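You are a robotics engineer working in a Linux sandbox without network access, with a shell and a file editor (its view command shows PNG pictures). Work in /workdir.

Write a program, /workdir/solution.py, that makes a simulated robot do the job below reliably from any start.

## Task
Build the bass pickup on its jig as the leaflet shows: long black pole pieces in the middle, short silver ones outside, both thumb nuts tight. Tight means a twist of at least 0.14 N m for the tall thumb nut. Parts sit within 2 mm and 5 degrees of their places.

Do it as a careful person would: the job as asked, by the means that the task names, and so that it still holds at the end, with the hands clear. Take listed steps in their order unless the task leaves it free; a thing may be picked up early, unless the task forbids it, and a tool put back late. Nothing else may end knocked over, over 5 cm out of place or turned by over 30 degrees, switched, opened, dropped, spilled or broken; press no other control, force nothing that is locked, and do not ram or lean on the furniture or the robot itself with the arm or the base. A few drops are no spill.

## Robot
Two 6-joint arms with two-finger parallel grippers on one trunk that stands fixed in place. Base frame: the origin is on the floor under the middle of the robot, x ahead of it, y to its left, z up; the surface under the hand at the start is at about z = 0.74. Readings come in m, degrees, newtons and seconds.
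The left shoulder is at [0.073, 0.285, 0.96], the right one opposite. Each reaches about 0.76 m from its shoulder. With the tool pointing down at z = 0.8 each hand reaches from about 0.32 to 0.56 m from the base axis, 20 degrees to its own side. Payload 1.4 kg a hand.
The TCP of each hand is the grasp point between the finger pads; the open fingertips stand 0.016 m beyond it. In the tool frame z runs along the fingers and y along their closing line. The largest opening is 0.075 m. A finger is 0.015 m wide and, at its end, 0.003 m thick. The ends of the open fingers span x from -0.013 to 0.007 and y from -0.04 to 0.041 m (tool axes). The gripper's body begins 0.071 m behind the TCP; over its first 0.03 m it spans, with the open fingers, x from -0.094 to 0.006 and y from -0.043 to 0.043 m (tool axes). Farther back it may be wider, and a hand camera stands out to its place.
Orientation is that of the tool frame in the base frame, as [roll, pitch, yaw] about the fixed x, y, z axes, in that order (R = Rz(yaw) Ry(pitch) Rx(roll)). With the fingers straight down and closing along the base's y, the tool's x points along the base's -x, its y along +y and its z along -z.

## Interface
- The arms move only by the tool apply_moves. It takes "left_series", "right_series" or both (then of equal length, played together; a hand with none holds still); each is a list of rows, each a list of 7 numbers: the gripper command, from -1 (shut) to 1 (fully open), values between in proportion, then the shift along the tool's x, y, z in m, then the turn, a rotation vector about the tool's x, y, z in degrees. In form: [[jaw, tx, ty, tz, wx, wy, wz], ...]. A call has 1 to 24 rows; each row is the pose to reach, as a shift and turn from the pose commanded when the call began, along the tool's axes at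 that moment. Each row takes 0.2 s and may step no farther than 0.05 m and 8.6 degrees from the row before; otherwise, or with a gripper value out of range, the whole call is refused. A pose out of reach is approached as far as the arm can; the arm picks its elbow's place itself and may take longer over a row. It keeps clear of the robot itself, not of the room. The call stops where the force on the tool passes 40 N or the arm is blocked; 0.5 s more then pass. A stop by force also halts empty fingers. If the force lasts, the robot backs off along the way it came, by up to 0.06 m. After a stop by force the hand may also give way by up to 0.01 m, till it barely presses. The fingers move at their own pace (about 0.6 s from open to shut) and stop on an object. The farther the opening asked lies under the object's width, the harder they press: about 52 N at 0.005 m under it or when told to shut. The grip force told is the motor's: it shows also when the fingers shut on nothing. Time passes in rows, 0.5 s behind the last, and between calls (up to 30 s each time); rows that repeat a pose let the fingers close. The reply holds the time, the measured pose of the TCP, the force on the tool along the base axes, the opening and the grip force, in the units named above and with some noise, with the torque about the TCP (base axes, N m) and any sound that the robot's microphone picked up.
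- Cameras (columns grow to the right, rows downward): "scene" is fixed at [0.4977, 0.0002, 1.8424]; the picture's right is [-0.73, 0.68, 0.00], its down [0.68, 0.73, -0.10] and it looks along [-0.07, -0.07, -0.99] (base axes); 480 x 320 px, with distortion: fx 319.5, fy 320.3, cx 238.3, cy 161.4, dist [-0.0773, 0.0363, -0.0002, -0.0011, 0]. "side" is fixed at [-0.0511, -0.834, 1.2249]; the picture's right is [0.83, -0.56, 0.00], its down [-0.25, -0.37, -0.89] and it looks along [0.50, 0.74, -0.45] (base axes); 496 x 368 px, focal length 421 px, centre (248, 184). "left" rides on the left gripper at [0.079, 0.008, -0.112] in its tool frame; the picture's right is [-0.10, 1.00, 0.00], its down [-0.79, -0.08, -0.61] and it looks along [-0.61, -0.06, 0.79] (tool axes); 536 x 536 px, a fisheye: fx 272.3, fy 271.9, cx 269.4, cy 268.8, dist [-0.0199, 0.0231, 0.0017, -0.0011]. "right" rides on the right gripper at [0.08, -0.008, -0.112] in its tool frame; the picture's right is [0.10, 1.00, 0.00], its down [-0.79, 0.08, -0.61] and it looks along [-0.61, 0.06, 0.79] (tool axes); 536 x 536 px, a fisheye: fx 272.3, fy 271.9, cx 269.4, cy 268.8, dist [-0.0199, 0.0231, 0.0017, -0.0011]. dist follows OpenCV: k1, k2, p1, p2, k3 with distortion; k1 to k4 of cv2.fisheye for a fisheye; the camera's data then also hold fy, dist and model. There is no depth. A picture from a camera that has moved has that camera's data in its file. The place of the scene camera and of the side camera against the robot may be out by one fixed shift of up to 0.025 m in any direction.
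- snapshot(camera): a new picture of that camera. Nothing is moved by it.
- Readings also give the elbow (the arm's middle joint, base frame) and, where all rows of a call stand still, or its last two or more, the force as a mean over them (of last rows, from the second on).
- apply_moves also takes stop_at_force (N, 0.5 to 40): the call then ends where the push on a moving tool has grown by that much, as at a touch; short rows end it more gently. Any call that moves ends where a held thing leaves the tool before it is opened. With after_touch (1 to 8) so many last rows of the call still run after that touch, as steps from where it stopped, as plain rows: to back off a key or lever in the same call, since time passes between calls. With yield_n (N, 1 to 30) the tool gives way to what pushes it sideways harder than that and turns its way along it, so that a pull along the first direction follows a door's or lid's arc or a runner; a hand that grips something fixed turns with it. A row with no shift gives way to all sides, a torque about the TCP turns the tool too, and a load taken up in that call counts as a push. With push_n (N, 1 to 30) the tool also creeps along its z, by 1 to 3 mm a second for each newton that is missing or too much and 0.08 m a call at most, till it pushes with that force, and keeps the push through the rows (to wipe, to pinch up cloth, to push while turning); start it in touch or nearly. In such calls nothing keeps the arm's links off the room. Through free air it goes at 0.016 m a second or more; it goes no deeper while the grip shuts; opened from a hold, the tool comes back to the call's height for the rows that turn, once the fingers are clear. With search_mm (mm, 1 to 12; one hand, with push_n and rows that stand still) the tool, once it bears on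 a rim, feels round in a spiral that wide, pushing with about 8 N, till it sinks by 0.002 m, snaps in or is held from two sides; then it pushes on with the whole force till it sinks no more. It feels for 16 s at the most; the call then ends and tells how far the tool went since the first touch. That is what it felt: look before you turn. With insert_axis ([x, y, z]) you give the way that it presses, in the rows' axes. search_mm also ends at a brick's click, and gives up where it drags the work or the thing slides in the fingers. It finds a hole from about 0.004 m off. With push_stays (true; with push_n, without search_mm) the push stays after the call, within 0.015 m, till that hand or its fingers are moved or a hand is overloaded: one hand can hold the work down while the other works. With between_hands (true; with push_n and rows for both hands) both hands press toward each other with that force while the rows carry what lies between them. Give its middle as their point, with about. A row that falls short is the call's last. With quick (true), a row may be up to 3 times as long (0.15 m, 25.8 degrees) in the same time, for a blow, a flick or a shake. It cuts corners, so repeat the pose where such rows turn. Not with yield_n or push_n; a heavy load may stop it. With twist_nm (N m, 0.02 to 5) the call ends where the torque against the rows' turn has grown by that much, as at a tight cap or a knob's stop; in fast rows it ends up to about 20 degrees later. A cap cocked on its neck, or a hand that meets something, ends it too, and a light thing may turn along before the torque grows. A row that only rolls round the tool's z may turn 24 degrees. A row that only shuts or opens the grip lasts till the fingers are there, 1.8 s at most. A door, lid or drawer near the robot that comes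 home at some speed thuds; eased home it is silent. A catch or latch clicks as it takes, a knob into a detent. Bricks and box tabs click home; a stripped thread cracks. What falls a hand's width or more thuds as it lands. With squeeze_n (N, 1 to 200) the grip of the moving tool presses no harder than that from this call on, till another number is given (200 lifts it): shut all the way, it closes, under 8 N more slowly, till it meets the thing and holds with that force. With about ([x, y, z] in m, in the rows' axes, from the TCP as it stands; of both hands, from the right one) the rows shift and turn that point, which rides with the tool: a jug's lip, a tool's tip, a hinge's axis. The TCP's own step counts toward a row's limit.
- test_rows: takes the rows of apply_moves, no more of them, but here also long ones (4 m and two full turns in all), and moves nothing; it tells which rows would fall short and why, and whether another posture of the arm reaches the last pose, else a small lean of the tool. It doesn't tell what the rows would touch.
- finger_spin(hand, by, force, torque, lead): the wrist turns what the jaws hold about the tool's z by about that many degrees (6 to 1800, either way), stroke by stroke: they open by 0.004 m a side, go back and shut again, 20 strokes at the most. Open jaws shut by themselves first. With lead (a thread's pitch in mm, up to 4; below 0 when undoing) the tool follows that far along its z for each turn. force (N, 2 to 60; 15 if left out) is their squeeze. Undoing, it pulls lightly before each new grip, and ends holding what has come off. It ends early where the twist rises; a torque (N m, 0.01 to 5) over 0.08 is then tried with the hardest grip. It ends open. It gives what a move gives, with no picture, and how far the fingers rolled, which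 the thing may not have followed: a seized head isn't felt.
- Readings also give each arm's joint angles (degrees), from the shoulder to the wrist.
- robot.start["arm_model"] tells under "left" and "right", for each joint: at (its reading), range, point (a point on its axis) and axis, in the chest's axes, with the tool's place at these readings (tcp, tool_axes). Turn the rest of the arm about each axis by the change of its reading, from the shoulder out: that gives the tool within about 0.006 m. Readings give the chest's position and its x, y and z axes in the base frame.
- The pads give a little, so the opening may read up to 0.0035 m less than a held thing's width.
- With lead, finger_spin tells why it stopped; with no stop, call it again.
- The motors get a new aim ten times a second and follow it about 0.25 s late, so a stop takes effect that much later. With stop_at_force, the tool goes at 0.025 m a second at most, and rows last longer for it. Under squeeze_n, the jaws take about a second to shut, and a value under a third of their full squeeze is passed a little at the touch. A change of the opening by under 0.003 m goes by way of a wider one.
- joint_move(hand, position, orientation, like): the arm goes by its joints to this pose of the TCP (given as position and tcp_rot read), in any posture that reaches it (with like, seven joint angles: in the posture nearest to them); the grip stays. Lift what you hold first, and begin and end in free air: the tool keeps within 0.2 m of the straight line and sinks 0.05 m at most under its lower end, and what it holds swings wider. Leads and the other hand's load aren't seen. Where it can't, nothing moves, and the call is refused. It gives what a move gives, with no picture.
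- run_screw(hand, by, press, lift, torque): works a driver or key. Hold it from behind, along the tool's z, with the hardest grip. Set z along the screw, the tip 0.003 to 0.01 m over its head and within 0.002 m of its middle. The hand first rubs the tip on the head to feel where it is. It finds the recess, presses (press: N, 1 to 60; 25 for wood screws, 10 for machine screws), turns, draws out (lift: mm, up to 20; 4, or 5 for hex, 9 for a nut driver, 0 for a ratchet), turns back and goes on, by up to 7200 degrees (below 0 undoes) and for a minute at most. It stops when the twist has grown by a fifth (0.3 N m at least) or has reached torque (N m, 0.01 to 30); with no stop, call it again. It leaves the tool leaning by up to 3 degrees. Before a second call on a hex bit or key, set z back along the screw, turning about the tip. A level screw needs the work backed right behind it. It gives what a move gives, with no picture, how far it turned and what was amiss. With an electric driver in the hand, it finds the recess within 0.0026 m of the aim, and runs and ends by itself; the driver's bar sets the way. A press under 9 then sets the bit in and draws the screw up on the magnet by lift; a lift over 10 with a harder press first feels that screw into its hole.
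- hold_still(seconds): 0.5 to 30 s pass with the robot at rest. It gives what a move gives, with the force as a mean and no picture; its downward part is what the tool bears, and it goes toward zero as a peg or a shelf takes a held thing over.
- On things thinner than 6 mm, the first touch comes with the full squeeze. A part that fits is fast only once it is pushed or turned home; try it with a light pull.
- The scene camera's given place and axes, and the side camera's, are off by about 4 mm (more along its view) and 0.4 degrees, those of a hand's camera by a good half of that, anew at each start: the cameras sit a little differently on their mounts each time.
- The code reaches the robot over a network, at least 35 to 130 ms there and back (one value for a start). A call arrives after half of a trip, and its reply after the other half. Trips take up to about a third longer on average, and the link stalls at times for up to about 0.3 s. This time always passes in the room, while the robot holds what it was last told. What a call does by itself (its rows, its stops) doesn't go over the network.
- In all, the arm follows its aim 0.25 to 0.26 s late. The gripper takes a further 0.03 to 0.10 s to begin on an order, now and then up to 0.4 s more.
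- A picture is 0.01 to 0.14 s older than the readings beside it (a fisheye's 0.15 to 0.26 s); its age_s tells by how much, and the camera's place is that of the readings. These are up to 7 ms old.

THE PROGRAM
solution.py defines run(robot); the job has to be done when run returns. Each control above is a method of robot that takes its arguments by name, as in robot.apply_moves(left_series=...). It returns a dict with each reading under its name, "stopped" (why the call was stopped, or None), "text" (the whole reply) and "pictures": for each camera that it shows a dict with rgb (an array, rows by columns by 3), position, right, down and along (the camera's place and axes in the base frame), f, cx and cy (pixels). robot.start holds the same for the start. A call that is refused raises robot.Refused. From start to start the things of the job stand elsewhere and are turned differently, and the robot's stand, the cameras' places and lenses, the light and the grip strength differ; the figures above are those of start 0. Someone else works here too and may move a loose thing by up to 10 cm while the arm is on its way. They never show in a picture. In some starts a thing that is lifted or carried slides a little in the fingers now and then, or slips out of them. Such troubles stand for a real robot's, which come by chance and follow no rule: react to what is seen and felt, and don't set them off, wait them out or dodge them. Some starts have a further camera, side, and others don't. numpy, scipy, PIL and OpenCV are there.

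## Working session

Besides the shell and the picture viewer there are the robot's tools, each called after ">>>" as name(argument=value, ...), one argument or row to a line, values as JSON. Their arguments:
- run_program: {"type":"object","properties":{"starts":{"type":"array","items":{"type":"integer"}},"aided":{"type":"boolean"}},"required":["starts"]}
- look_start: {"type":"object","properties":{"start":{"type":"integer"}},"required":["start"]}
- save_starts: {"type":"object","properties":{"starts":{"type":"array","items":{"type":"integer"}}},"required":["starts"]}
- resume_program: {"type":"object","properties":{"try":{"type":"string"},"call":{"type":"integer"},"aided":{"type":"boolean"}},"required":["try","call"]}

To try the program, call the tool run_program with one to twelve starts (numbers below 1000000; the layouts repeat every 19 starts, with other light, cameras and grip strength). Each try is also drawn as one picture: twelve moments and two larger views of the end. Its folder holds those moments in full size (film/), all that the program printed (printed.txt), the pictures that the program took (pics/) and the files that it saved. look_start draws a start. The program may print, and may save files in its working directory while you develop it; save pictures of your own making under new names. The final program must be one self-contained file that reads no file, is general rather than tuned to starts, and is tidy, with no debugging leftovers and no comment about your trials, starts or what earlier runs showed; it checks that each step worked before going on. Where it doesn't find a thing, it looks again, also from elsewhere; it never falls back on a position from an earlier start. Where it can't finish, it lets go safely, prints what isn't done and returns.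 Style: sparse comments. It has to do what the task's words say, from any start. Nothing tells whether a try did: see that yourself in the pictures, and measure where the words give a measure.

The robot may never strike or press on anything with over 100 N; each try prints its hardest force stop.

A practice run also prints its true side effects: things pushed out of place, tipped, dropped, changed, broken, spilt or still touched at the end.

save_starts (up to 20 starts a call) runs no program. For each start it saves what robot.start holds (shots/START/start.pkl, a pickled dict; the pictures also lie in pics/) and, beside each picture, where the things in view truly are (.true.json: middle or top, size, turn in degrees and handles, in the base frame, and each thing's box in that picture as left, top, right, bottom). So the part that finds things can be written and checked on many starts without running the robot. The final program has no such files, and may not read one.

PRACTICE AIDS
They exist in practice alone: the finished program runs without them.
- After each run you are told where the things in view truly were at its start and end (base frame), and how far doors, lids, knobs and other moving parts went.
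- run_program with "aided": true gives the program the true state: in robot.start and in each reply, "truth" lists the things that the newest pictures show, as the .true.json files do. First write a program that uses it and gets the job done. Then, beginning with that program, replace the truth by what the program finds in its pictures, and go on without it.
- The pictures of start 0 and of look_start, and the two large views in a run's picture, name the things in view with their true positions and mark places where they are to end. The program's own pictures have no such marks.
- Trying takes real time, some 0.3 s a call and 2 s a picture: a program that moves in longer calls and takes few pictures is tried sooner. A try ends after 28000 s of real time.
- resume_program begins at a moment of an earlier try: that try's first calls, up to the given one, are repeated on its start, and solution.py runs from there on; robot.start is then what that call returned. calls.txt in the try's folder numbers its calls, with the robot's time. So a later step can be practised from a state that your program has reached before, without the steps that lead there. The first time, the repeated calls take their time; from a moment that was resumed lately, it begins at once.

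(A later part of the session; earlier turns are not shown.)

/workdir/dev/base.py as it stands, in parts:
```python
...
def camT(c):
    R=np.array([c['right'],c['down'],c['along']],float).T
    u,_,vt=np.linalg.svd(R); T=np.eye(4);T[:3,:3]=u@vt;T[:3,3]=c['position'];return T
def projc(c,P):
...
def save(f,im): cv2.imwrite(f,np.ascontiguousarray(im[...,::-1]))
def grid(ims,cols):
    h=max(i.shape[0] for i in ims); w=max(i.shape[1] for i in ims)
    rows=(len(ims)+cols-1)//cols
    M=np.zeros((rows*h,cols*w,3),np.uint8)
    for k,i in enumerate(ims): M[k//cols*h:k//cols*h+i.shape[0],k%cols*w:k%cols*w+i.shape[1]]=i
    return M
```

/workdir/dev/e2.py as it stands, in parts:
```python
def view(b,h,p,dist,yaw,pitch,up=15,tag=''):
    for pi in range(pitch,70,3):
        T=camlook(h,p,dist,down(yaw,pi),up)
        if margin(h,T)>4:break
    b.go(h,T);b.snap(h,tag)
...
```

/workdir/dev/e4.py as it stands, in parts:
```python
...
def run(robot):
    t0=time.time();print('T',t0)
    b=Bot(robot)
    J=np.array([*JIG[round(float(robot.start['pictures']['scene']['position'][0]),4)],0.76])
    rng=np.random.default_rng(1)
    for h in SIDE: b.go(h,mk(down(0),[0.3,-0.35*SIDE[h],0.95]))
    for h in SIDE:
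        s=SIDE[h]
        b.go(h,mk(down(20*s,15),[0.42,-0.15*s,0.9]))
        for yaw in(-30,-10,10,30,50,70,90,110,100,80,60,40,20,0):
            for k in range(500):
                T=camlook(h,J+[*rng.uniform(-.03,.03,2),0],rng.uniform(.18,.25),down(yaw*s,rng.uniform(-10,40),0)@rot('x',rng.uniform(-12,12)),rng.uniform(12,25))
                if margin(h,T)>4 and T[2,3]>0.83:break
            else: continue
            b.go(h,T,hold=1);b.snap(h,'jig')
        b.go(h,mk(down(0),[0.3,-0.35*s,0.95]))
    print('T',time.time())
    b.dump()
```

>>> run_program(
  starts=[4,10,6],
  aided=true,
)

```text
start 4: the program ran to its end; ended at 64 s after 62 calls; force stops 0; side effects: none; picture: runs/007_start4/film.png
truly, at the start (base frame, m): pickup base plate middle [0.559, -0.023, 0.749], turned 48.0 degrees; ferrite bar middle [0.325, -0.111, 0.743], turned 38.0 degrees; maple spacer middle [0.437, 0.207, 0.757], turned 0.0 degrees; pickup coil middle [0.618, 0.246, 0.746], turned 83.0 degrees; maple spacer middle [0.437, 0.142, 0.757], turned 0.0 degrees; pickup coil middle [0.353, 0.247, 0.746], turned 63.0 degrees; short pole piece middle [0.529, -0.17, 0.757], turned -66.0 degrees; long pole piece middle [0.541, -0.197, 0.759], turned -66.0 degrees; long pole piece middle [0.565, -0.252, 0.759], turned -66.0 degrees; long pole piece middle [0.56, -0.156, 0.759], turned -66.0 degrees; long pole piece middle [0.584, -0.211, 0.759], turned -66.0 degrees; pickup shell middle [0.317, 0.009, 0.751], turned -100.0 degrees; tall thumb nut middle [0.405, -0.4, 0.754], turned -66.0 degrees; tall thumb nut middle [0.45, -0.349, 0.754], turned -12.0 degrees; pickup parts board middle [0.5, 0.175, 0.747], turned -90.0 degrees; pole piece rack middle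 [0.563, -0.204, 0.746], turned -66.0 degrees
truly, at the end (base frame, m): pickup base plate middle [0.559, -0.023, 0.749], turned 48.0 degrees; ferrite bar middle [0.325, -0.111, 0.743], turned 38.0 degrees; maple spacer middle [0.437, 0.207, 0.757], turned 0.0 degrees; pickup coil middle [0.618, 0.246, 0.746], turned 83.0 degrees; maple spacer middle [0.437, 0.142, 0.757], turned 0.0 degrees; pickup coil middle [0.353, 0.247, 0.746], turned 63.0 degrees; short pole piece middle [0.529, -0.17, 0.757], turned -66.0 degrees; long pole piece middle [0.565, -0.252, 0.759], turned -66.0 degrees; short pole piece middle [0.553, -0.225, 0.757], turned -66.0 degrees; long pole piece middle [0.56, -0.156, 0.759], turned -66.0 degrees; long pole piece middle [0.584, -0.211, 0.759], turned -66.0 degrees; short pole piece middle [0.596, -0.238, 0.757], turned -66.0 degrees; pickup shell middle [0.317, 0.009, 0.751], turned -100.0 degrees; tall thumb nut middle [0.405, -0.4, 0.754], turned -66.0 degrees; tall thumb nut middle [0.45, -0.349, 0.754], turned -12.0 degrees; pickup parts board middle [0.5, 0.175, 0.747], turned -90.0 degrees
t 25.2 [ 0.4013 -0.055   0.8457] err [ 0.238   1.2112 -5.5572] [ 0.3  0.8 -0.2] F [0.8, -1.6, -0.9] 0.075 None []
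go left 27.0 [ 0.4035 -0.0137  0.8651] err [-1.1122 -1.4026  2.9834] [-0.4 -0.2 -0.4] F [-3.6, 3.8, -0.6] 0.075 None []
go left 28.6 [ 0.4372 -0.0494  0.8721] err [-2.7748  0.7824 -6.3209] [ 0.5  1.2 -0.8] F [2.2, -1.4, 1.1] 0.075 None []
go left 30.3 [ 0.4102 -0.0658  0.858 ] err [1.5256 0.8645 3.8655] [-0.6 -0.2 -0.3] F [-2.1, 2.3, 0.1] 0.075 None []
go left 33.9 [0.3  0.35 0.95] err [-0.1 -3.9 -4.7] [-0.5  0.7  0.3] F [0.9, 0.0, -0.5] 0.075 None []
go right 36.0 [ 0.42 -0.15  0.9 ] err [-1.7 -3.1  1. ] [-0.   0.4  0.1] F [-2.6, -0.6, -0.4] 0.0748 None []
go right 38.4 [ 0.3855 -0.0002  0.8502] err [0.113  0.1905 2.9782] [0.3 0.  0.2] F [-1.0, -2.1, -0.4] 0.0748 None []
go right 40.0 [ 0.3981 -0.0778  0.8724] err [-1.0848  2.1164 -2.8609] [-0.4  0.2 -0.3] F [-0.1, 0.8, -0.3] 0.0748 None []
go right 41.5 [ 0.4191 -0.0642  0.8435] err [ 0.4367 -1.9372  1.9791] [ 0.3 -0.4 -0.7] F [-1.0, -0.6, 0.1] 0.0748 None []
go right 42.9 [ 0.3694 -0.094   0.8428] err [ 1.2303 -1.504  -2.3805] [-0.3  0.4 -0.5] F [0.3, 0.6, -0.6] 0.0748 None []
go right 44.3 [ 0.4312 -0.0367  0.8332] err [-2.6812 -3.9193  1.0618] [-0.3  0.2 -0.9] F [-1.6, -1.8, 0.3] 0.0748 None []
go right 46.2 [ 0.4132 -0.0615  0.8561] err [-1.985  -0.048   1.3751] [-0.  -0.5 -0.1] F [-1.9, -1.5, 0.9] 0.0748 None []
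go right 48.0 [ 0.4299 -0.1077  0.8369] err [-0.483   1.199  -2.2096] [-0.4  0.5 -0.2] F [0.1, 0.1, -0.8] 0.0748 None []
go right 50.0 [ 0.4207 -0.0364  0.8777] err [ 1.2855 -0.8732  4.002 ] [ 0.3 -0.3 -0.4] F [-1.1, -2.5, -0.8] 0.0748 None []
go right 51.9 [ 0.4671 -0.1256  0.8614] err [ 1.7058 -0.889   4.2498] [-0.4 -0.8 -0.4] F [0.7, 1.2, 0.2] 0.0748 None []
go right 53.7 [ 0.4081 -0.0817  0.8511] err [ 0.6546  0.1317 -3.1648] [0.  0.9 0.2] F [2.4, 0.7, -0.4] 0.0748 None []
go right 55.5 [ 0.4071 -0.1079  0.8619] err [-1.2012  3.0409 -2.0546] [-0.3  0.9  0.7] F [1.0, 1.3, -0.4] 0.0748 None []
go right 56.9 [ 0.401  -0.0642  0.8506] err [-0.1265 -3.3484  1.7284] [ 0.1 -0.5  0.1] F [-1.4, -0.7, 0.0] 0.0748 None []
go right 58.5 [ 0.4301 -0.0659  0.8645] err [-1.4903  1.2152  2.7267] [ 0.  -0.8  0.7] F [-1.9, -0.9, 0.1] 0.0748 None []
go right 60.6 [ 0.4222 -0.0136  0.849 ] err [ 0.3438 -0.292   5.3208] [ 0.2 -0.1  0.5] F [-0.8, -0.6, 1.1] 0.0748 None []
go right 63.9 [ 0.3  -0.35  0.95] err [-1.8  0.9 -1.5] [-0.3 -0.1 -0. ] F [-1.8, 0.7, -1.6] 0.0748 None []
T 1797869559.734784

start 10: the program ran to its end; ended at 63 s after 62 calls; force stops 0; side effects: none; picture: runs/007_start10/film.png
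truly, at the start (base frame, m): pickup base plate middle [0.368, -0.003, 0.762], turned 148.0 degrees; ferrite bar middle [0.371, 0.289, 0.743], turned -123.0 degrees; maple spacer middle [0.515, 0.285, 0.757], turned 6.0 degrees; pickup coil middle [0.341, -0.009, 0.747], turned -147.0 degrees; maple spacer middle [0.522, 0.22, 0.757], turned 6.0 degrees; pickup coil middle [0.639, 0.048, 0.746], turned 24.0 degrees; short pole piece middle [0.412, -0.144, 0.757], turned -98.0 degrees; long pole piece middle [0.408, -0.173, 0.759], turned -98.0 degrees; long pole piece middle [0.4, -0.233, 0.759], turned -98.0 degrees; short pole piece middle [0.404, -0.203, 0.757], turned -98.0 degrees; short pole piece middle [0.442, -0.178, 0.757], turned -98.0 degrees; long pole piece middle [0.446, -0.148, 0.759], turned -98.0 degrees; long pole piece middle [0.438, -0.208, 0.759], turned -98.0 degrees; short pole piece middle [0.434, -0.237, 0.757], turned -98.0 degrees; pickup shell middle [0.57, -0.156, 0.751], turned -107.0 degrees; tall thumb nut middle [0.431, -0.325, 0.754], turned -138.0 degrees
truly, at the end (base frame, m): pickup base plate middle [0.368, -0.003, 0.762], turned 148.0 degrees; ferrite bar middle [0.371, 0.289, 0.743], turned -123.0 degrees; maple spacer middle [0.515, 0.285, 0.757], turned 6.0 degrees; pickup coil middle [0.341, -0.009, 0.747], turned -147.0 degrees; maple spacer middle [0.522, 0.22, 0.757], turned 6.0 degrees; pickup coil middle [0.639, 0.048, 0.746], turned 24.0 degrees; short pole piece middle [0.412, -0.144, 0.757], turned -98.0 degrees; long pole piece middle [0.408, -0.173, 0.759], turned -98.0 degrees; long pole piece middle [0.4, -0.233, 0.759], turned -98.0 degrees; short pole piece middle [0.404, -0.203, 0.757], turned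 -98.0 degrees; short pole piece middle [0.442, -0.178, 0.757], turned -98.0 degrees; long pole piece middle [0.446, -0.148, 0.759], turned -98.0 degrees; long pole piece middle [0.438, -0.208, 0.759], turned -98.0 degrees; short pole piece middle [0.434, -0.237, 0.757], turned -98.0 degrees; pickup shell middle [0.57, -0.156, 0.751], turned -107.0 degrees; tall thumb nut middle [0.431, -0.325, 0.754], turned -138.0 degrees
1] F [1.8, -1.5, -0.4] 0.0748 None []
go left 25.5 [0.4778 0.0637 0.8651] err [0.2862 0.6212 4.4834] [-0.4 -0.5 -0.2] F [-0.8, 0.7, -0.6] 0.0748 None []
go left 27.1 [0.515  0.0324 0.8721] err [-2.8279  1.4224 -6.7209] [ 0.8  0.7 -0.5] F [1.5, -0.8, 0.0] 0.0748 None []
go left 28.8 [0.4817 0.0082 0.858 ] err [1.2868 1.0075 4.2655] [-0.3 -0.6 -0.3] F [-2.0, 2.4, -0.9] 0.0748 None []
go left 30.7 [0.4462 0.0409 0.8504] err [-0.127   1.6566 -4.8936] [ 0.4  1.  -0.3] F [1.5, -1.8, 0.0] 0.0748 None []
go left 33.7 [0.3  0.35 0.95] err [-2.4 -0.3 -5.2] [-0.   0.6  0.2] F [-0.5, -0.1, -1.3] 0.0748 None []
go right 35.9 [ 0.42 -0.15  0.9 ] err [-4.9 -2.   0.6] [0.2 0.5 0.2] F [-3.4, -1.1, -0.2] 0.075 None []
go right 38.1 [ 0.4666 -0.0011  0.8724] err [-0.4244 -0.7496  3.3391] [ 0.5 -0.3  0.2] F [-2.2, -2.2, -0.3] 0.075 None []
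go right 39.5 [0.4913 0.0048 0.8435] err [-0.1967  1.2903  7.0791] [ 0.3 -0.8 -0.3] F [-3.0, -0.2, -0.7] 0.075 None []
go right 41.0 [ 0.4369 -0.0015  0.8428] err [ 0.544   0.1341 -3.9805] [ 0.2  0.6 -0.5] F [1.2, 0.7, -0.1] 0.075 None []
go right 42.4 [0.5051 0.0401 0.8332] err [-2.8417 -3.3081  3.1618] [-0.2  0.1 -0.5] F [-1.6, -0.8, 0.3] 0.075 None []
go right 44.5 [0.4798 0.0155 0.8561] err [1.1688 1.7305 5.2751] [ 0.5 -0.7 -0.3] F [-3.2, -2.4, -0.5] 0.075 None []
go right 46.4 [ 0.4871 -0.0277  0.8369] err [ 0.8909  0.4435 -4.8096] [-0.7  0.6 -0.4] F [1.6, 1.1, 0.4] 0.075 None []
go right 48.2 [ 0.4806 -0.0102  0.8511] err [-0.0088 -0.9936  4.8352] [ 0.8 -0.  -0.4] F [-4.0, -2.1, -0.3] 0.075 None []
go right 49.9 [ 0.516  -0.0624  0.8619] err [-1.6442 -1.3281 -7.4546] [-0.6  0.8 -0.4] F [4.2, 2.3, -0.3] 0.075 None []
go right 51.3 [0.485  0.     0.8506] err [1.9279 2.1714 7.2284] [ 1.1 -0.9  0.5] F [-0.8, -0.3, 1.0] 0.075 None []
go right 53.2 [0.494  0.0184 0.849 ] err [ 0.0344  0.1842 -4.5792] [-0.2  0.4  0.2] F [2.6, 1.3, 0.3] 0.075 None []
go right 54.9 [ 0.4715 -0.0098  0.8302] err [-0.7232  1.0723  4.105 ] [ 0.5 -0.3  0.5] F [-2.9, -2.0, 1.0] 0.075 None []
go right 56.7 [ 0.4094 -0.0246  0.8487] err [-0.0439 -0.2684 -5.2857] [-0.3  0.8  0.2] F [2.2, 1.1, -0.5] 0.075 None []
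go right 58.3 [0.4915 0.0083 0.8429] err [-0.4766 -1.5968  3.9862] [-0.3 -0.6  0.3] F [0.1, -0.2, 0.4] 0.075 None []
go right 59.9 [0.482  0.0031 0.8492] err [-1.4363  0.2156  3.8312] [ 0.5 -0.4  0.7] F [-2.3, -1.4, -0.4] 0.075 None []
go right 63.4 [ 0.3  -0.35  0.95] err [ 1.4  0.3 -3.7] [-0.1  0.2 -0.2] F [-0.7, 0.5, 0.1] 0.075 None []
T 1797869564.9412587

start 6: the program ran to its end; ended at 67 s after 62 calls; force stops 0; side effects: none; picture: runs/007_start6/film.png
truly, at the start (base frame, m): pickup base plate middle [0.337, 0.252, 0.749], turned -39.0 degrees; ferrite bar middle [0.351, 0.084, 0.743], turned 75.0 degrees; maple spacer middle [0.451, 0.329, 0.757], turned 6.0 degrees; pickup coil middle [0.516, 0.427, 0.746], turned 151.0 degrees; maple spacer middle [0.457, 0.264, 0.757], turned 6.0 degrees; pickup coil middle [0.643, 0.476, 0.746], turned 22.0 degrees; short pole piece middle [0.309, -0.024, 0.757], turned -89.0 degrees; long pole piece middle [0.309, -0.054, 0.759], turned -89.0 degrees; long pole piece middle [0.311, -0.114, 0.759], turned -89.0 degrees; short pole piece middle [0.31, -0.084, 0.757], turned -89.0 degrees; short pole piece middle [0.343, -0.053, 0.757], turned -89.0 degrees; long pole piece middle [0.343, -0.023, 0.759], turned -89.0 degrees; long pole piece middle [0.344, -0.083, 0.759], turned -89.0 degrees; short pole piece middle [0.345, -0.113, 0.757], turned -89.0 degrees; pickup shell middle [0.537, -0.174, 0.751], turned -122.0 degrees; tall thumb nut middle [0.291, -0.205, 0.754], turned -128.0 degrees
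truly, at the end (base frame, m): pickup base plate middle [0.337, 0.252, 0.749], turned -39.0 degrees; ferrite bar middle [0.351, 0.084, 0.743], turned 75.0 degrees; maple spacer middle [0.451, 0.329, 0.757], turned 6.0 degrees; pickup coil middle [0.516, 0.427, 0.746], turned 151.0 degrees; maple spacer middle [0.457, 0.264, 0.757], turned 6.0 degrees; pickup coil middle [0.643, 0.476, 0.746], turned 22.0 degrees; short pole piece middle [0.309, -0.024, 0.757], turned -89.0 degrees; long pole piece middle [0.309, -0.054, 0.759], turned -89.0 degrees; long pole piece middle [0.311, -0.114, 0.759], turned -89.0 degrees; short pole piece middle [0.31, -0.084, 0.757], turned -89.0 degrees; short pole piece middle [0.343, -0.053, 0.757], turned -89.0 degrees; long pole piece middle [0.343, -0.023, 0.759], turned -89.0 degrees; long pole piece middle [0.344, -0.083, 0.759], turned -89.0 degrees; short pole piece middle [0.345, -0.113, 0.757], turned -89.0 degrees; pickup shell middle [0.537, -0.174, 0.751], turned -122.0 degrees; tall thumb nut middle [0.291, -0.205, 0.754], turned -128.0 degrees
4  0.9 -0.2] F [2.1, -0.3, 0.5] 0.075 None []
go left 26.8 [0.3858 0.1818 0.8462] err [-0.0362 -2.7647 -1.7379] [-0.3  0.6 -0.6] F [1.2, -0.4, -0.2] 0.075 None []
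go left 29.0 [0.469  0.1613 0.8565] err [0.0682 0.0299 4.2986] [-0.7 -0.4 -0.1] F [-1.3, 0.4, -0.3] 0.075 None []
go left 30.9 [0.4054 0.1433 0.838 ] err [-0.093   0.2879 -2.7554] [ 0.1  0.7 -0.2] F [0.8, 0.6, -0.6] 0.075 None []
go left 32.8 [0.4527 0.1299 0.8637] err [-2.4477 -1.368   2.439 ] [-0.5 -0.6 -0.7] F [-2.1, -0.4, -1.6] 0.075 None []
go left 35.5 [0.3  0.35 0.95] err [ 4.2  2.1 -0.1] [ 0.3 -0.4  0.3] F [0.0, -0.2, -0.8] 0.075 None []
go right 37.8 [ 0.42 -0.15  0.9 ] err [-2.2 -4.8 -0.4] [0.1 0.3 0.1] F [-3.1, -1.1, -0.9] 0.0747 None []
go right 40.4 [0.4176 0.1069 0.8724] err [ 5.0756  0.9504 11.6391] [ 1.1 -0.5  0.3] F [0.8, 0.5, 0.8] 0.0747 None []
go right 42.3 [0.419  0.1074 0.8614] err [ -1.878   -4.9331 -12.0502] [-0.9  1.4 -0.4] F [-1.5, -2.1, -0.8] 0.0747 None []
go right 43.8 [0.4202 0.1252 0.8506] err [-4.6503  0.9189  2.0284] [-0.6 -0.1 -0.1] F [1.4, 1.5, 0.2] 0.0747 None []
go right 45.5 [0.4368 0.1521 0.849 ] err [ -3.4437  -8.1309 -16.7792] [-1.5  1.9 -0.2] F [1.1, -0.9, -1.1] 0.0747 None []
go right 47.4 [0.4178 0.1015 0.8302] err [-2.0391 -0.0932 -2.195 ] [-0.1 -0.1 -0.3] F [-1.2, -1.8, -0.4] 0.0747 None []
go right 48.9 [0.3837 0.051  0.8487] err [ 1.0863 -0.6873 -3.5857] [-0.1  0.9 -0.5] F [1.1, 1.0, -0.2] 0.0747 None []
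go right 50.6 [0.4328 0.1089 0.8455] err [6.0328 0.1317 9.6619] [ 1.  -1.2 -0.5] F [1.3, 0.4, 1.2] 0.0747 None []
go right 52.0 [0.4259 0.1386 0.8397] err [ 1.8009 -3.6566 -5.7482] [-0.7  0.1 -0.9] F [2.0, 2.1, 0.6] 0.0747 None []
go right 53.6 [0.4284 0.0568 0.8314] err [ 1.9952  2.4451 -4.1527] [-0.6 -0.1  0.2] F [1.7, 0.2, 0.7] 0.0747 None []
go right 55.2 [0.4509 0.0844 0.8677] err [-0.466   0.8163  2.2849] [-0.3 -0.8  0.4] F [-2.6, -1.5, 0.5] 0.0747 None []
go right 57.3 [0.4359 0.0831 0.8424] err [ 1.1951 -0.9758  5.1809] [ 0.5 -0.4 -0. ] F [-2.0, -2.9, 0.0] 0.0747 None []
go right 59.1 [0.4304 0.1359 0.8544] err [-0.8405 -2.3505 -8.1765] [-0.9  0.8  0.2] F [3.1, 2.6, -0.2] 0.0747 None []
go right 60.6 [0.3733 0.0713 0.8332] err [-0.5687  0.2675 -3.2175] [-0.8  0.3  0.3] F [0.9, 1.4, 0.1] 0.0747 None []
go right 62.5 [0.3978 0.1147 0.8636] err [-0.2973  0.8886  5.0305] [ 0.5 -0.9  0.7] F [-1.8, -2.9, -0.5] 0.0747 None []
go right 66.7 [ 0.3  -0.35  0.95] err [ 0.4  2.1 -2. ] [0.3 0.6 0.2] F [0.9, -0.2, -0.3] 0.0747 None []
T 1797869562.442144
```

```bash
cd /workdir; grep -h '^T ' runs/00[789]*/printed.txt; ls runs
```

```text
T 1797869467.6356246
T 1797869564.9412587
T 1797869467.0514054
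T 1797869559.734784
T 1797869467.304182
T 1797869562.442144
002_start1
003_start0
004_start0
005_start0
006_start0
007_start10
007_start4
007_start6
```

```bash
mkdir -p /workdir/src; cd /workdir/src; cat > a_geom.py <<'E'
"""Builds the two-coil bass pickup on its jig."""
import itertools

import cv2
import numpy as np
from scipy.spatial.transform import Rotation

cv2.setNumThreads(1)
MM = 0.001
DEG = np.pi / 180
TABLE = 0.74
UP = np.array([0.0, 0.0, 1.0])
SIDE = {"left": -1, "right": 1}


# ---------------------------------------------------------------- frames

def turn(vector):
    return cv2.Rodrigues(np.asarray(vector, float))[0]


def turn_of(R):
    return Rotation.from_matrix(R[:3, :3]).as_rotvec()


def rot(axis, degrees):
    return turn(np.eye(3)["xyz".index(axis)] * degrees * DEG)


def frame(p=(0, 0, 0), R=None):
    T = np.eye(4)
    T[:3, 3] = p
    if R is not None:
        T[:3, :3] = R
    return T


def inv(T):
    R = T[:3, :3].T
    return frame(-R @ T[:3, 3], R)


def apply(T, points):
    return np.asarray(points, float) @ T[:3, :3].T + T[:3, 3]


def twist(x):
    return frame(x[:3], turn(x[3:]))


def untwist(T):
    return np.r_[T[:3, 3], turn_of(T)]


def shifted(T, by):
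    return frame(T[:3, 3] + by, T[:3, :3])


def yaw_of(T):
    return np.arctan2(T[1, 0], T[0, 0]) / DEG


def tilt_of(T):
    return np.arccos(np.clip(T[2, 2], -1, 1)) / DEG


def wrap(degrees, period=360):
    return (degrees + period / 2) % period - period / 2


def norm(v):
    return float(np.linalg.norm(v))


def unit(v):
    return v / (np.linalg.norm(v, axis=-1, keepdims=True) + 1e-12)


def spread(xy, z, tilt, yaw):
    """Covariance of a pose from its standard deviations in mm and degrees."""
    return np.diag(np.r_[np.array([xy, xy, z]) * MM, np.array([tilt, tilt, yaw]) * DEG] ** 2)


E
cat > b_shape.py <<'E'
# ---------------------------------------------------------------- shapes

class Slab:
    """An upright prism with rounded corners and round holes, given in mm."""

    def __init__(self, length, width, corner, bottom, top, at=(0, 0), holes=(), tone="", rims="tb"):
        self.half = np.array([length, width]) * MM / 2
        self.r = min(corner * MM, *self.half)
        self.z0, self.z1 = bottom * MM, top * MM
        self.at = np.array(at, float) * MM
        self.holes = [(np.array(h[:2]) * MM, h[2] * MM / 2) for h in holes]
        self.tone, self.rims = tone, rims

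    def distance(self, xy, holes=True):
        q = np.abs(xy - self.at) - (self.half - self.r)
        d = np.hypot(np.maximum(q[..., 0], 0), np.maximum(q[..., 1], 0))
        d += np.minimum(np.maximum(q[..., 0], q[..., 1]), 0) - self.r
        for c, r in self.holes if holes else ():
            d = np.maximum(d, r - np.hypot(xy[..., 0] - c[0], xy[..., 1] - c[1]))
        return d

    def outline(self, step):
        """Runs of points with their outward normals."""
        core = self.half - self.r
        for k, sign in itertools.product((0, 1), (1, -1)):
            count = int(round(2 * core[1 - k] / step))
            if count:
                n = np.eye(2)[k] * sign
                along = ((np.arange(count) + 0.5) / count * 2 - 1) * core[1 - k]
                yield self.at + n * self.half + np.outer(along, np.eye(2)[1 - k]), np.tile(n, (count, 1)), False
        arcs = [(self.at + core * s, self.r, s, 1) for s in QUADRANTS if self.r > 0]
        arcs += [(c, r, s, -1) for c, r in self.holes for s in QUADRANTS]
        for c, r, s, out in arcs:
            count = max(2, int(round(r * np.pi / 2 / step * 1.5)))
            a = (np.arange(count) + 0.5) / count * np.pi / 2
            n = np.c_[np.cos(a), np.sin(a)] * s
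            yield c + r * n, n * out, out < 0

    def flanks(self, eye):
        """Upright edges that show from the eye."""
        core = self.half - self.r
        for s in QUADRANTS:
            c = self.at + core * s
            d = eye[:2] - c
            if self.r == 0:
                if (d * s).max() > 0:
                    yield c, s / np.sqrt(2)
            elif norm(d) > self.r:
                for side in (1, -1):
                    a = np.arctan2(d[1], d[0]) + side * np.arccos(self.r / norm(d))
                    n = np.array([np.cos(a), np.sin(a)])
                    if (n * s).min() >= 0:
                        yield c + self.r * n, n

    def blocks(self, points, eye, grow=0.0):
        d = eye - points
        d[np.abs(d) < 1e-9] = 1e-9
        a = (np.r_[self.at - self.half, self.z0] - grow - points) / d
        b = (np.r_[self.at + self.half, self.z1] + grow - points) / d
        near = np.maximum(np.minimum(a, b).max(1), 0)
        far = np.minimum(np.maximum(a, b).min(1), 1)
        hit = near < far
        if hit.any():
            t = near[hit, None] + (far - near)[hit, None] * np.linspace(0.02, 0.98, 9)
            xy = points[hit, None, :2] + t[..., None] * d[hit, None, :2]
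            hit[hit] = self.distance(xy).min(1) < grow
        return hit


QUADRANTS = [np.array(s, float) for s in itertools.product((1, -1), repeat=2)]


def disc(diameter, bottom, top, at=(0, 0), **more):
    return Slab(diameter, diameter, diameter, bottom, top, at, **more)


def mirrored(x, y):
    return sorted({(sx * x, sy * y) for sx in (1, -1) for sy in (1, -1)})


class Shape:
    """A part made of slabs: origin under its middle, x along it, z up."""

    def __init__(self, slabs, step=1.5):
        self.slabs, self.step = slabs, step * MM
        self.high = np.max([np.r_[s.at + s.half, s.z1] for s in slabs], 0)
        self.middle = np.array([0, 0, self.high[2] / 2])
        self.radius = norm(self.high - self.middle)
        rows = []
        for slab in slabs:
            for xy, n, hole in slab.outline(self.step):
                for rim, z, up in (("t", slab.z1, 1), ("b", slab.z0, -1)):
                    if rim not in slab.rims:
                        continue
                    keep = np.ones(len(xy), bool)
                    for other in slabs:
                        if other is not slab and other.z0 < z - up * 1e-5 < other.z1:
                            keep &= other.distance(xy + n * 1e-4, holes=False) > 0
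                    one = np.ones(len(xy))
                    rows.append(np.c_[xy, z * one, n, 0 * one, up * one, len(rows) * one, hole * one][keep])
        self.rims = np.vstack(rows)

    def edges(self, eye):
        """Points, tangents, outward directions and run numbers of the edges that show from the eye."""
        p, n, up, run = self.rims[:, :3], self.rims[:, 3:6], self.rims[:, 6], self.rims[:, 7]
        facing = (((eye - p) * n).sum(1) > 0) | ((eye[2] - p[:, 2]) * up > 0)
        rows = [np.c_[p, np.cross(UP, n), n + np.outer(up, UP), run][facing]]
        for slab in self.slabs:
            count = int((slab.z1 - slab.z0) / self.step * 1.5)
            if count > 1:
                z = slab.z0 + (np.arange(count) + 0.5) / count * (slab.z1 - slab.z0)
                for xy, out in slab.flanks(eye):
                    row = np.tile(np.r_[xy, 0, UP, out, 0, run[-1] + len(rows)], (count, 1))
                    row[:, 2] = z
                    rows.append(row)
        rows = np.vstack(rows)
        rows = rows[~self.blocks(rows[:, :3] + rows[:, 6:9] * 0.12 * MM, eye)]
        return rows[:, :3], rows[:, 3:6], rows[:, 6:9], rows[:, 9].astype(int)

    def blocks(self, points, eye, grow=0.0):
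        hidden = np.zeros(len(points), bool)
        for slab in self.slabs:
            hidden |= slab.blocks(points, eye, grow)
        return hidden


E
cat > ../dev/shapes_p.py <<'E'
DIM=dict(
 jig=dict(L=186,W=80,H=20,sx=60,sd=4,sh=36,cx=84,cy=31,cd=7,ch=20.5),
 plate=dict(L=100,W=59,r=3,t=1.6,TL=137,TW=16,tr=6,hx=60,hd=5.5,px=40,py=16,pd=2.5,ph=19,sx=20,sy=12,sl=5,sw=1.5,sh=5),
 spacer=dict(L=48,W=8,H=6,hx=16,hd=4),
 bar=dict(L=69,W=21,H=6),
 coil=dict(L=90,W=21,r=10,H=13,t=1.5,h1=9.5,h2=28.5,hd=10.5,px=40,pd=3.8),
 shell=dict(L=100,W=59,r=3,H=22,TL=137,TW=16,tr=6,t=2,hx=60,hd=5.5,h1=9.5,h2=28.5,hy=16,pd=11),
 nut=dict(d=11,h=19,D=20,H=29),
 rack=dict(L=116,W=62,r=3,H=12,h1=15,h2=45,hy=17,hd=11),
 tray=dict(L=170,W=130,H=6),
 long=dict(d=9.5,H=28),short=dict(d=9.5,H=25),
)
def build(kind,d=None):
    d=type('D',(),d or DIM[kind])
    if kind=='jig': return Shape([Slab(d.L,d.W,0,0,d.H)]+[disc(d.sd,d.H,d.sh,a) for a in mirrored(d.sx,0)]+[disc(d.cd,d.H,d.ch,a,rims='t') for a in mirrored(d.cx,d.cy)],2.0)
    if kind=='plate': return Shape([Slab(d.L,d.W,d.r,0,d.t),Slab(d.TL,d.TW,d.tr,0,d.t,holes=[(*a,d.hd) for a in mirrored(d.hx,0)])]+[disc(d.pd,d.t,d.ph,a) for a in mirrored(d.px,d.py)]+[Slab(d.sl,d.sw,0,d.t,d.sh,a) for a in mirrored(d.sx,d.sy)])
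    if kind=='spacer': return Shape([Slab(d.L,d.W,0,0,d.H,holes=[(*a,d.hd) for a in mirrored(d.hx,0)])],1.0)
    if kind=='bar': return Shape([Slab(d.L,d.W,0,0,d.H)],1.2)
    if kind=='coil': return Shape([Slab(d.L,d.W,d.r,d.H-d.t,d.H,holes=[(*a,d.hd) for a in mirrored(d.h1,0)+mirrored(d.h2,0)]+[(*a,d.pd) for a in mirrored(d.px,0)],rims='t'),Slab(d.L-2,d.W-2,d.r,d.t,d.H-d.t,rims='',holes=[(*a,d.hd) for a in mirrored(d.h1,0)+mirrored(d.h2,0)]),Slab(d.L,d.W,d.r,0,d.t,rims='b')])
    if kind=='shell': return Shape([Slab(d.L,d.W,d.r,0,d.H,holes=[(*a,d.pd) for a in mirrored(d.h1,d.hy)+mirrored(d.h2,d.hy)]),Slab(d.TL,d.TW,d.tr,0,d.t,holes=[(*a,d.hd) for a in mirrored(d.hx,0)])])
    if kind=='nut': return Shape([disc(d.d,0,d.h),disc(d.D,d.h,d.H)],1.2)
    if kind=='rack': return Shape([Slab(d.L,d.W,d.r,0,d.H,holes=[(*a,d.hd) for a in mirrored(d.h1,d.hy)+mirrored(d.h2,d.hy)])],2)
    if kind=='tray': return Shape([Slab(d.L,d.W,0,0,d.H)],3)
    if kind in('long','short'): return Shape([disc(d.d,0,d.H)],1.0)
E
cat > c_view.py <<'E'
# ---------------------------------------------------------------- pictures

class View:
    """A picture with its lens; T is the camera's pose in the room."""

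    def __init__(self, picture):
        self.rgb = np.asarray(picture["rgb"], np.float32)
        self.focal = np.array([picture["f"], picture.get("fy", picture["f"])])
        self.centre = np.array([picture["cx"], picture["cy"]])
        self.dist = np.r_[picture.get("dist", []), np.zeros(5)]
        self.fisheye = picture.get("model") == "fisheye"
        u, _, vt = np.linalg.svd(np.array([picture["right"], picture["down"], picture["along"]], float).T)
        self.T = frame(picture["position"], u @ vt)
        self.masks = []
        self.slopes = {}

    def lens(self, p):
        x, y, z, k = p[..., 0], p[..., 1], p[..., 2], self.dist
        if self.fisheye:
            r = np.hypot(x, y) + 1e-12
            a = np.arctan2(r, z)
            s = a * a
            scale = a * (1 + s * (k[0] + s * (k[1] + s * (k[2] + s * k[3])))) / r
            return np.stack([x * scale, y * scale], -1) * self.focal + self.centre
        z = np.maximum(z, 1e-3)
        x, y = x / z, y / z
        s = x * x + y * y
        scale = 1 + s * (k[0] + s * (k[1] + s * k[4]))
        u = x * scale + 2 * k[2] * x * y + k[3] * (s + 2 * x * x)
        v = y * scale + 2 * k[3] * x * y + k[2] * (s + 2 * y * y)
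        return np.stack([u, v], -1) * self.focal + self.centre

    def pixels(self, points):
        return self.lens(apply(inv(self.T), points))

    def within(self, uv, border=4):
        rows, cols = self.rgb.shape[:2]
        ok = (uv >= border).all(-1) & (uv[..., 0] < cols - 1 - border) & (uv[..., 1] < rows - 1 - border)
        if self.fisheye:
            ok &= np.linalg.norm(uv - self.centre, axis=-1) < 1.1 * self.focal[0] - border
        return ok

    def sample(self, uv, image=None, how=cv2.INTER_CUBIC):
        image = self.rgb if image is None else image
        return cv2.remap(image, np.ascontiguousarray(uv, np.float32), None, how, borderMode=cv2.BORDER_REPLICATE)

    def slope(self, blur):
        """The colour gradient's tensor, scaled so that all clear edges count alike."""
        if blur not in self.slopes:
            image = cv2.GaussianBlur(np.sqrt(self.rgb + 8), (0, 0), blur)
            gx, gy = (cv2.Sobel(image, -1, *d, ksize=1) for d in ((1, 0), (0, 1)))
            xx, xy, yy = (cv2.transform(a * b, np.ones((1, 3))) for a, b in ((gx, gx), (gx, gy), (gy, gy)))
            self.slopes[blur] = np.dstack([xx, xy, yy]) / (xx + yy + (0.9 / blur) ** 2)[..., None]
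        return self.slopes[blur]


class Outline:
    """The visible edge points of a rigid group of shapes, in the group's own frame."""

    def __init__(self, view, group, pose, screens=()):
        """pose takes the group to the camera; screens are (shape, pose in the camera) that may hide it."""
        self.view = view
        points, tangents, runs, owners = [], [], [], []
        for i, (shape, T) in enumerate(group):
            p, t, out, run = shape.edges(inv(pose @ T)[:3, 3])
            probe = apply(pose @ T, p + out * 0.12 * MM)
            keep = view.within(view.lens(probe))
            others = [(s, pose @ U, 0.0) for j, (s, U) in enumerate(group) if j != i]
            for other, U, grow in others + [(s, U, 1.0 * MM) for s, U in screens]:
                back = inv(U)
                keep[keep] = ~other.blocks(apply(back, probe[keep]), back[:3, 3], grow)
            points.append(apply(T, p[keep]))
            tangents.append(t[keep] @ T[:3, :3].T)
            runs.append(run[keep] + 1000 * i)
            owners.append(np.full(keep.sum(), i))
        self.p, self.t = np.vstack(points), np.vstack(tangents)
        self.run, self.owner = np.concatenate(runs), np.concatenate(owners)

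    def project(self, pose):
        """Pixels, their normals, and how the pixels move with a twist of the group."""
        p, e = apply(pose, self.p), 1e-5
        uv = self.view.lens(p)
        by_shift = np.stack([self.view.lens(p + e * pose[:3, k]) - uv for k in range(3)], -1) / e
        by_turn = np.cross(self.p[:, None, :], by_shift)
        t = unit(np.einsum("nij,nj->ni", by_shift, self.t))
        return uv, np.c_[t[:, 1], -t[:, 0]], np.concatenate([by_shift, by_turn], -1)

    def search(self, pose, cov, rng, tries=1500):
        """The pose within cov whose edges lie best on the picture's, by narrowing random search."""
        uv, n, J = self.project(pose)
        pick = rng.permutation(len(uv))[:220]
        uv, n, J = uv[pick], n[pick], J[pick]
        weights = np.c_[n[:, 0] ** 2, 2 * n[:, 0] * n[:, 1], n[:, 1] ** 2].astype(np.float32)
        root = np.linalg.cholesky(cov)
        J = J @ root
        reach, axes = np.linalg.eigh(np.einsum("nia,nib->ab", J, J) / len(uv))
        reach = np.sqrt(np.maximum(reach, 1e-9))
        J = (J @ axes).reshape(-1, 6).T.astype(np.float32)
        x = rng.normal(size=(tries, 6)) * 1.2
        x[0] = 0
        for blur in (3.0, 3.0, 2.0, 2.0, 1.2, 1.2, 1.2):
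            if blur > 1.2 and reach[-1] < blur:
                continue
            at = uv.astype(np.float32) + (x.astype(np.float32) @ J).reshape(len(x), -1, 2)
            score = np.einsum("hnk,nk->h", self.view.sample(at, self.view.slope(blur), cv2.INTER_LINEAR), weights)
            score = score / len(uv) - 0.004 * (x ** 2).sum(1)
            best = x[np.argsort(-score)[:int(tries / 100 * blur)]]
            noise = rng.normal(size=(tries // 3, 6)) * np.minimum(0.5 * blur / reach, 0.6)
            x = np.vstack([best, best[rng.integers(len(best), size=len(noise))] + noise])
        return pose @ twist(root @ axes @ x[0])

    def profiles(self, uv, n, reach):
        """Offsets along the normals and the sharp edges' strength at each."""
        s = np.arange(-reach - 0.5, reach + 0.51, 0.25)
        line = uv[:, None] + s[None, :, None] * n[:, None]
        t = np.c_[-n[:, 1], n[:, 0]][:, None]
        colour = sum(self.view.sample(line + k * t) for k in (-0.8, 0, 0.8)) / 3
        step = np.linalg.norm(colour[:, 4:] - colour[:, :-4], axis=-1)
        return s[2:-2], step / np.sqrt(colour[:, 2:-2].mean(-1).clip(0) + 30)

    def peaks(self, uv, n, reach):
        s, g = self.profiles(uv, n, reach)
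        a, b, c = g[:, :-2], g[:, 1:-1], g[:, 2:]
        top = (b > a) & (b >= c)
        where = s[1:-1] + 0.125 * (a - c) / np.where(top, a - 2 * b + c, -1)
        strength = np.where(top, b * b / (b * b + 1.0), 0) * (b / (g.max(1, keepdims=True) + 1e-6)) ** 0.5
        order = np.argsort(-strength, 1)[:, :3]
        return np.take_along_axis(where, order, 1), np.take_along_axis(strength, order, 1)

    def refine(self, pose, prior, cov, widths=(2.0, 1.4, 1.0, 0.7, 0.5, 0.5)):
        """Draws the edges onto the picture's. Gives the pose, its covariance and each point's weight."""
        uv, n, J = self.project(pose)
        J = np.einsum("ni,nia->na", n, J)
        where, strength = self.peaks(uv, n, 2 * widths[0])
        info, offset, x = np.linalg.inv(cov), untwist(inv(prior) @ pose), np.zeros(6)
        rows = np.arange(len(uv))
        for width in np.repeat(widths, 2):
            w = strength * np.exp(-0.5 * ((where - (J @ x)[:, None]) / width) ** 2)
            k = w.argmax(1)
            w, target = w[rows, k], where[rows, k]
            A = J.T * w / EDGE_NOISE ** 2
            x = np.linalg.solve(A @ J + info, A @ target - info @ offset)
        self.weight, self.miss = w, target - J @ x
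        return pose @ twist(x), np.linalg.inv(A @ J + info), w


EDGE_NOISE = 1.0
RNG = np.random.default_rng(0)


def fit(view, group, prior, cov, screens=(), start=None, search=True, tries=1500):
    """The group's pose in the camera, its covariance, and the share of its edges that were found."""
    pose = prior if start is None else start
    for stage in range(0 if search else 1, 3):
        outline = Outline(view, group, pose, screens)
        if len(outline.p) < 12:
            return prior, cov, 0.0, outline
        if stage == 0:
            pose = outline.search(pose, cov, RNG, tries)
        elif stage == 1:
            pose = outline.refine(pose, prior, cov)[0]
        else:
            pose, after, weight = outline.refine(pose, prior, cov, (1.0, 0.7, 0.5, 0.4))
    return pose, after, float(weight.mean()), outline


E
cd ../dev; cat > vis.py <<'E'
import pickle,glob,json,time
for f in ('../src/a_geom.py','../src/b_shape.py','../src/c_view.py','shapes_p.py'): exec(open('/workdir/dev/'+f).read())
from base import save,grid,loadpic
np.set_printoptions(precision=3,suppress=True,linewidth=170)
I4=np.eye(4)
def overlay(view,outs,k=3,box=None,pad=15,label=''):
    pts=[(view.lens(apply(pose,o.p)),getattr(o,'weight',np.ones(len(o.p)))) for o,pose in outs]
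    if box is None:
        a=np.vstack([p for p,_ in pts]);box=[*(a.min(0)-pad).clip(0).astype(int),*(a.max(0)+pad).astype(int)]
    x0,y0,x1,y1=box
    im=view.rgb[y0:y1,x0:x1].clip(0,255).astype(np.uint8)
    im=cv2.resize(im,None,fx=k,fy=k,interpolation=cv2.INTER_CUBIC)
    for p,w in pts:
        for (u,v),ww in zip(p,w):
            cv2.circle(im,(int(((u-x0+.5)*k-.5)*16),int(((v-y0+.5)*k-.5)*16)),12,(0,255,0) if ww>.3 else (255,0,0),-1,cv2.LINE_AA,4)
    cv2.putText(im,label,(4,14),0,.5,(255,255,0),1,cv2.LINE_AA)
    return im
def snaps(run):
    L=pickle.load(open(f'/workdir/runs/{run}/log.pkl','rb'))
    return [(e[1],e[2],e[3]['pictures'][e[1]],e[4],e[3].get('truth')) for e in L if e[0]=='snap']
E
cat > o5.py <<'E'
from vis import *
S=snaps('005_start0')
P={'jig':('jig',(0.519,-0.088),90),'rack':('rack',(0.4665,-0.307),-69),'nut':('nut',(0.423,-0.515),0),'shell':('shell',(0.69,-0.354),54),'tray':('spacer',(0.466,0.116),93),'coil':('coil',(0.464,0.296),90),'plate':('plate',(0.33,-0.014),71)}
ims=[]
for h,tag,pic,r,tr in S:
    if tag not in P: continue
    kind,xy,yaw=P[tag];v=View(pic)
    T=frame((*xy,TABLE+{'spacer':.014,'plate':.008}.get(kind,0)),rot('z',yaw)@rot('y',-7 if kind=='plate' else 0))
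    t=time.time()
    pose,cov,q,o=fit(v,[(build(kind),I4)],inv(v.T)@T,spread(7,5,3,3),tries=4000)
    print(tag,h,round(q,2),untwist(v.T@pose@inv(T)@frame(T[:3,3]))[:3]*1e3-T[:3,3]*1e3,turn_of(v.T@pose@inv(T))/DEG,round(time.time()-t,2))
    ims.append(overlay(v,[(o,pose)],1.6,(110,90,430,290),label=f'{tag} {q:.2f}'))
save('../v/a.png',grid(ims,4))
E
python3 o5.py
```

```text
jig right 0.73 [-18.965  19.651  -1.231] [ 2.017 -0.736 -3.828] 0.21
jig right 0.57 [-17.396  17.716   1.452] [ 3.416 -0.828 -3.008] 0.23
jig right 0.58 [-16.656  18.495   4.98 ] [ 4.164 -1.542 -2.204] 0.23
jig right 0.58 [-20.73   15.332   1.729] [ 2.585  0.037 -2.925] 0.23
jig right 0.6 [-17.042  17.955  -0.156] [ 2.673 -1.651 -4.272] 0.24
rack right 0.49 [-9.24  -0.314  0.34 ] [ 0.676  0.394 -3.64 ] 0.21
rack right 0.37 [-9.396  0.922  7.565] [ 2.884  1.127 -2.268] 0.21
rack right 0.42 [-7.773 -4.595  4.398] [ 2.078  2.563 -2.383] 0.22
nut right 0.69 [-4.511 -2.228 -1.314] [0.191 1.263 0.   ] 0.16
nut right 0.55 [ 0.073 -4.29   4.174] [ 2.289 -0.931 -0.   ] 0.17
shell right 0.6 [ 6.062  1.596 -0.66 ] [ 2.135 -2.341 -3.234] 0.23
shell right 0.7 [ 9.683  0.673 -2.952] [11.34   7.589 -1.113] 0.23
shell right 0.62 [-1.34  -0.795 -0.07 ] [ 1.793 -0.055 -2.396] 0.22
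tray left 0.69 [ 1.215  2.186 -6.821] [ -1.961 -13.777  -1.617] 0.17
tray left 0.68 [ 4.23   4.445 -7.312] [ 0.7   -1.617 -1.643] 0.14
tray left 0.74 [ 2.857  3.848 -6.813] [ 2.206  0.356 -0.288] 0.14
tray left 0.76 [-1.154  4.67  -4.404] [ 0.99  -0.769 -0.714] 0.14
coil left 0.6 [-2.678  6.677 -1.028] [ 1.422 -1.068 -1.647] 0.18
coil left 0.64 [ 3.893  2.975 -8.945] [1.74  2.028 0.521] 0.16
coil left 0.61 [ 0.14  -0.463 -6.858] [ 0.981  3.188 -1.917] 0.18
plate left 0.54 [ 2.976  8.719 -3.111] [ 2.145  1.697 -0.077] 0.22
plate left 0.51 [ 8.978  7.608 -4.59 ] [1.823 1.544 0.237] 0.21
plate left 0.55 [ 6.741  7.426 -0.018] [ 2.513  2.389 -0.795] 0.17
plate left 0.48 [ 7.836  2.862 -7.802] [1.815 2.679 0.188] 0.16
plate left 0.59 [ 9.662  4.054 -8.125] [1.737 2.395 1.502] 0.16
```

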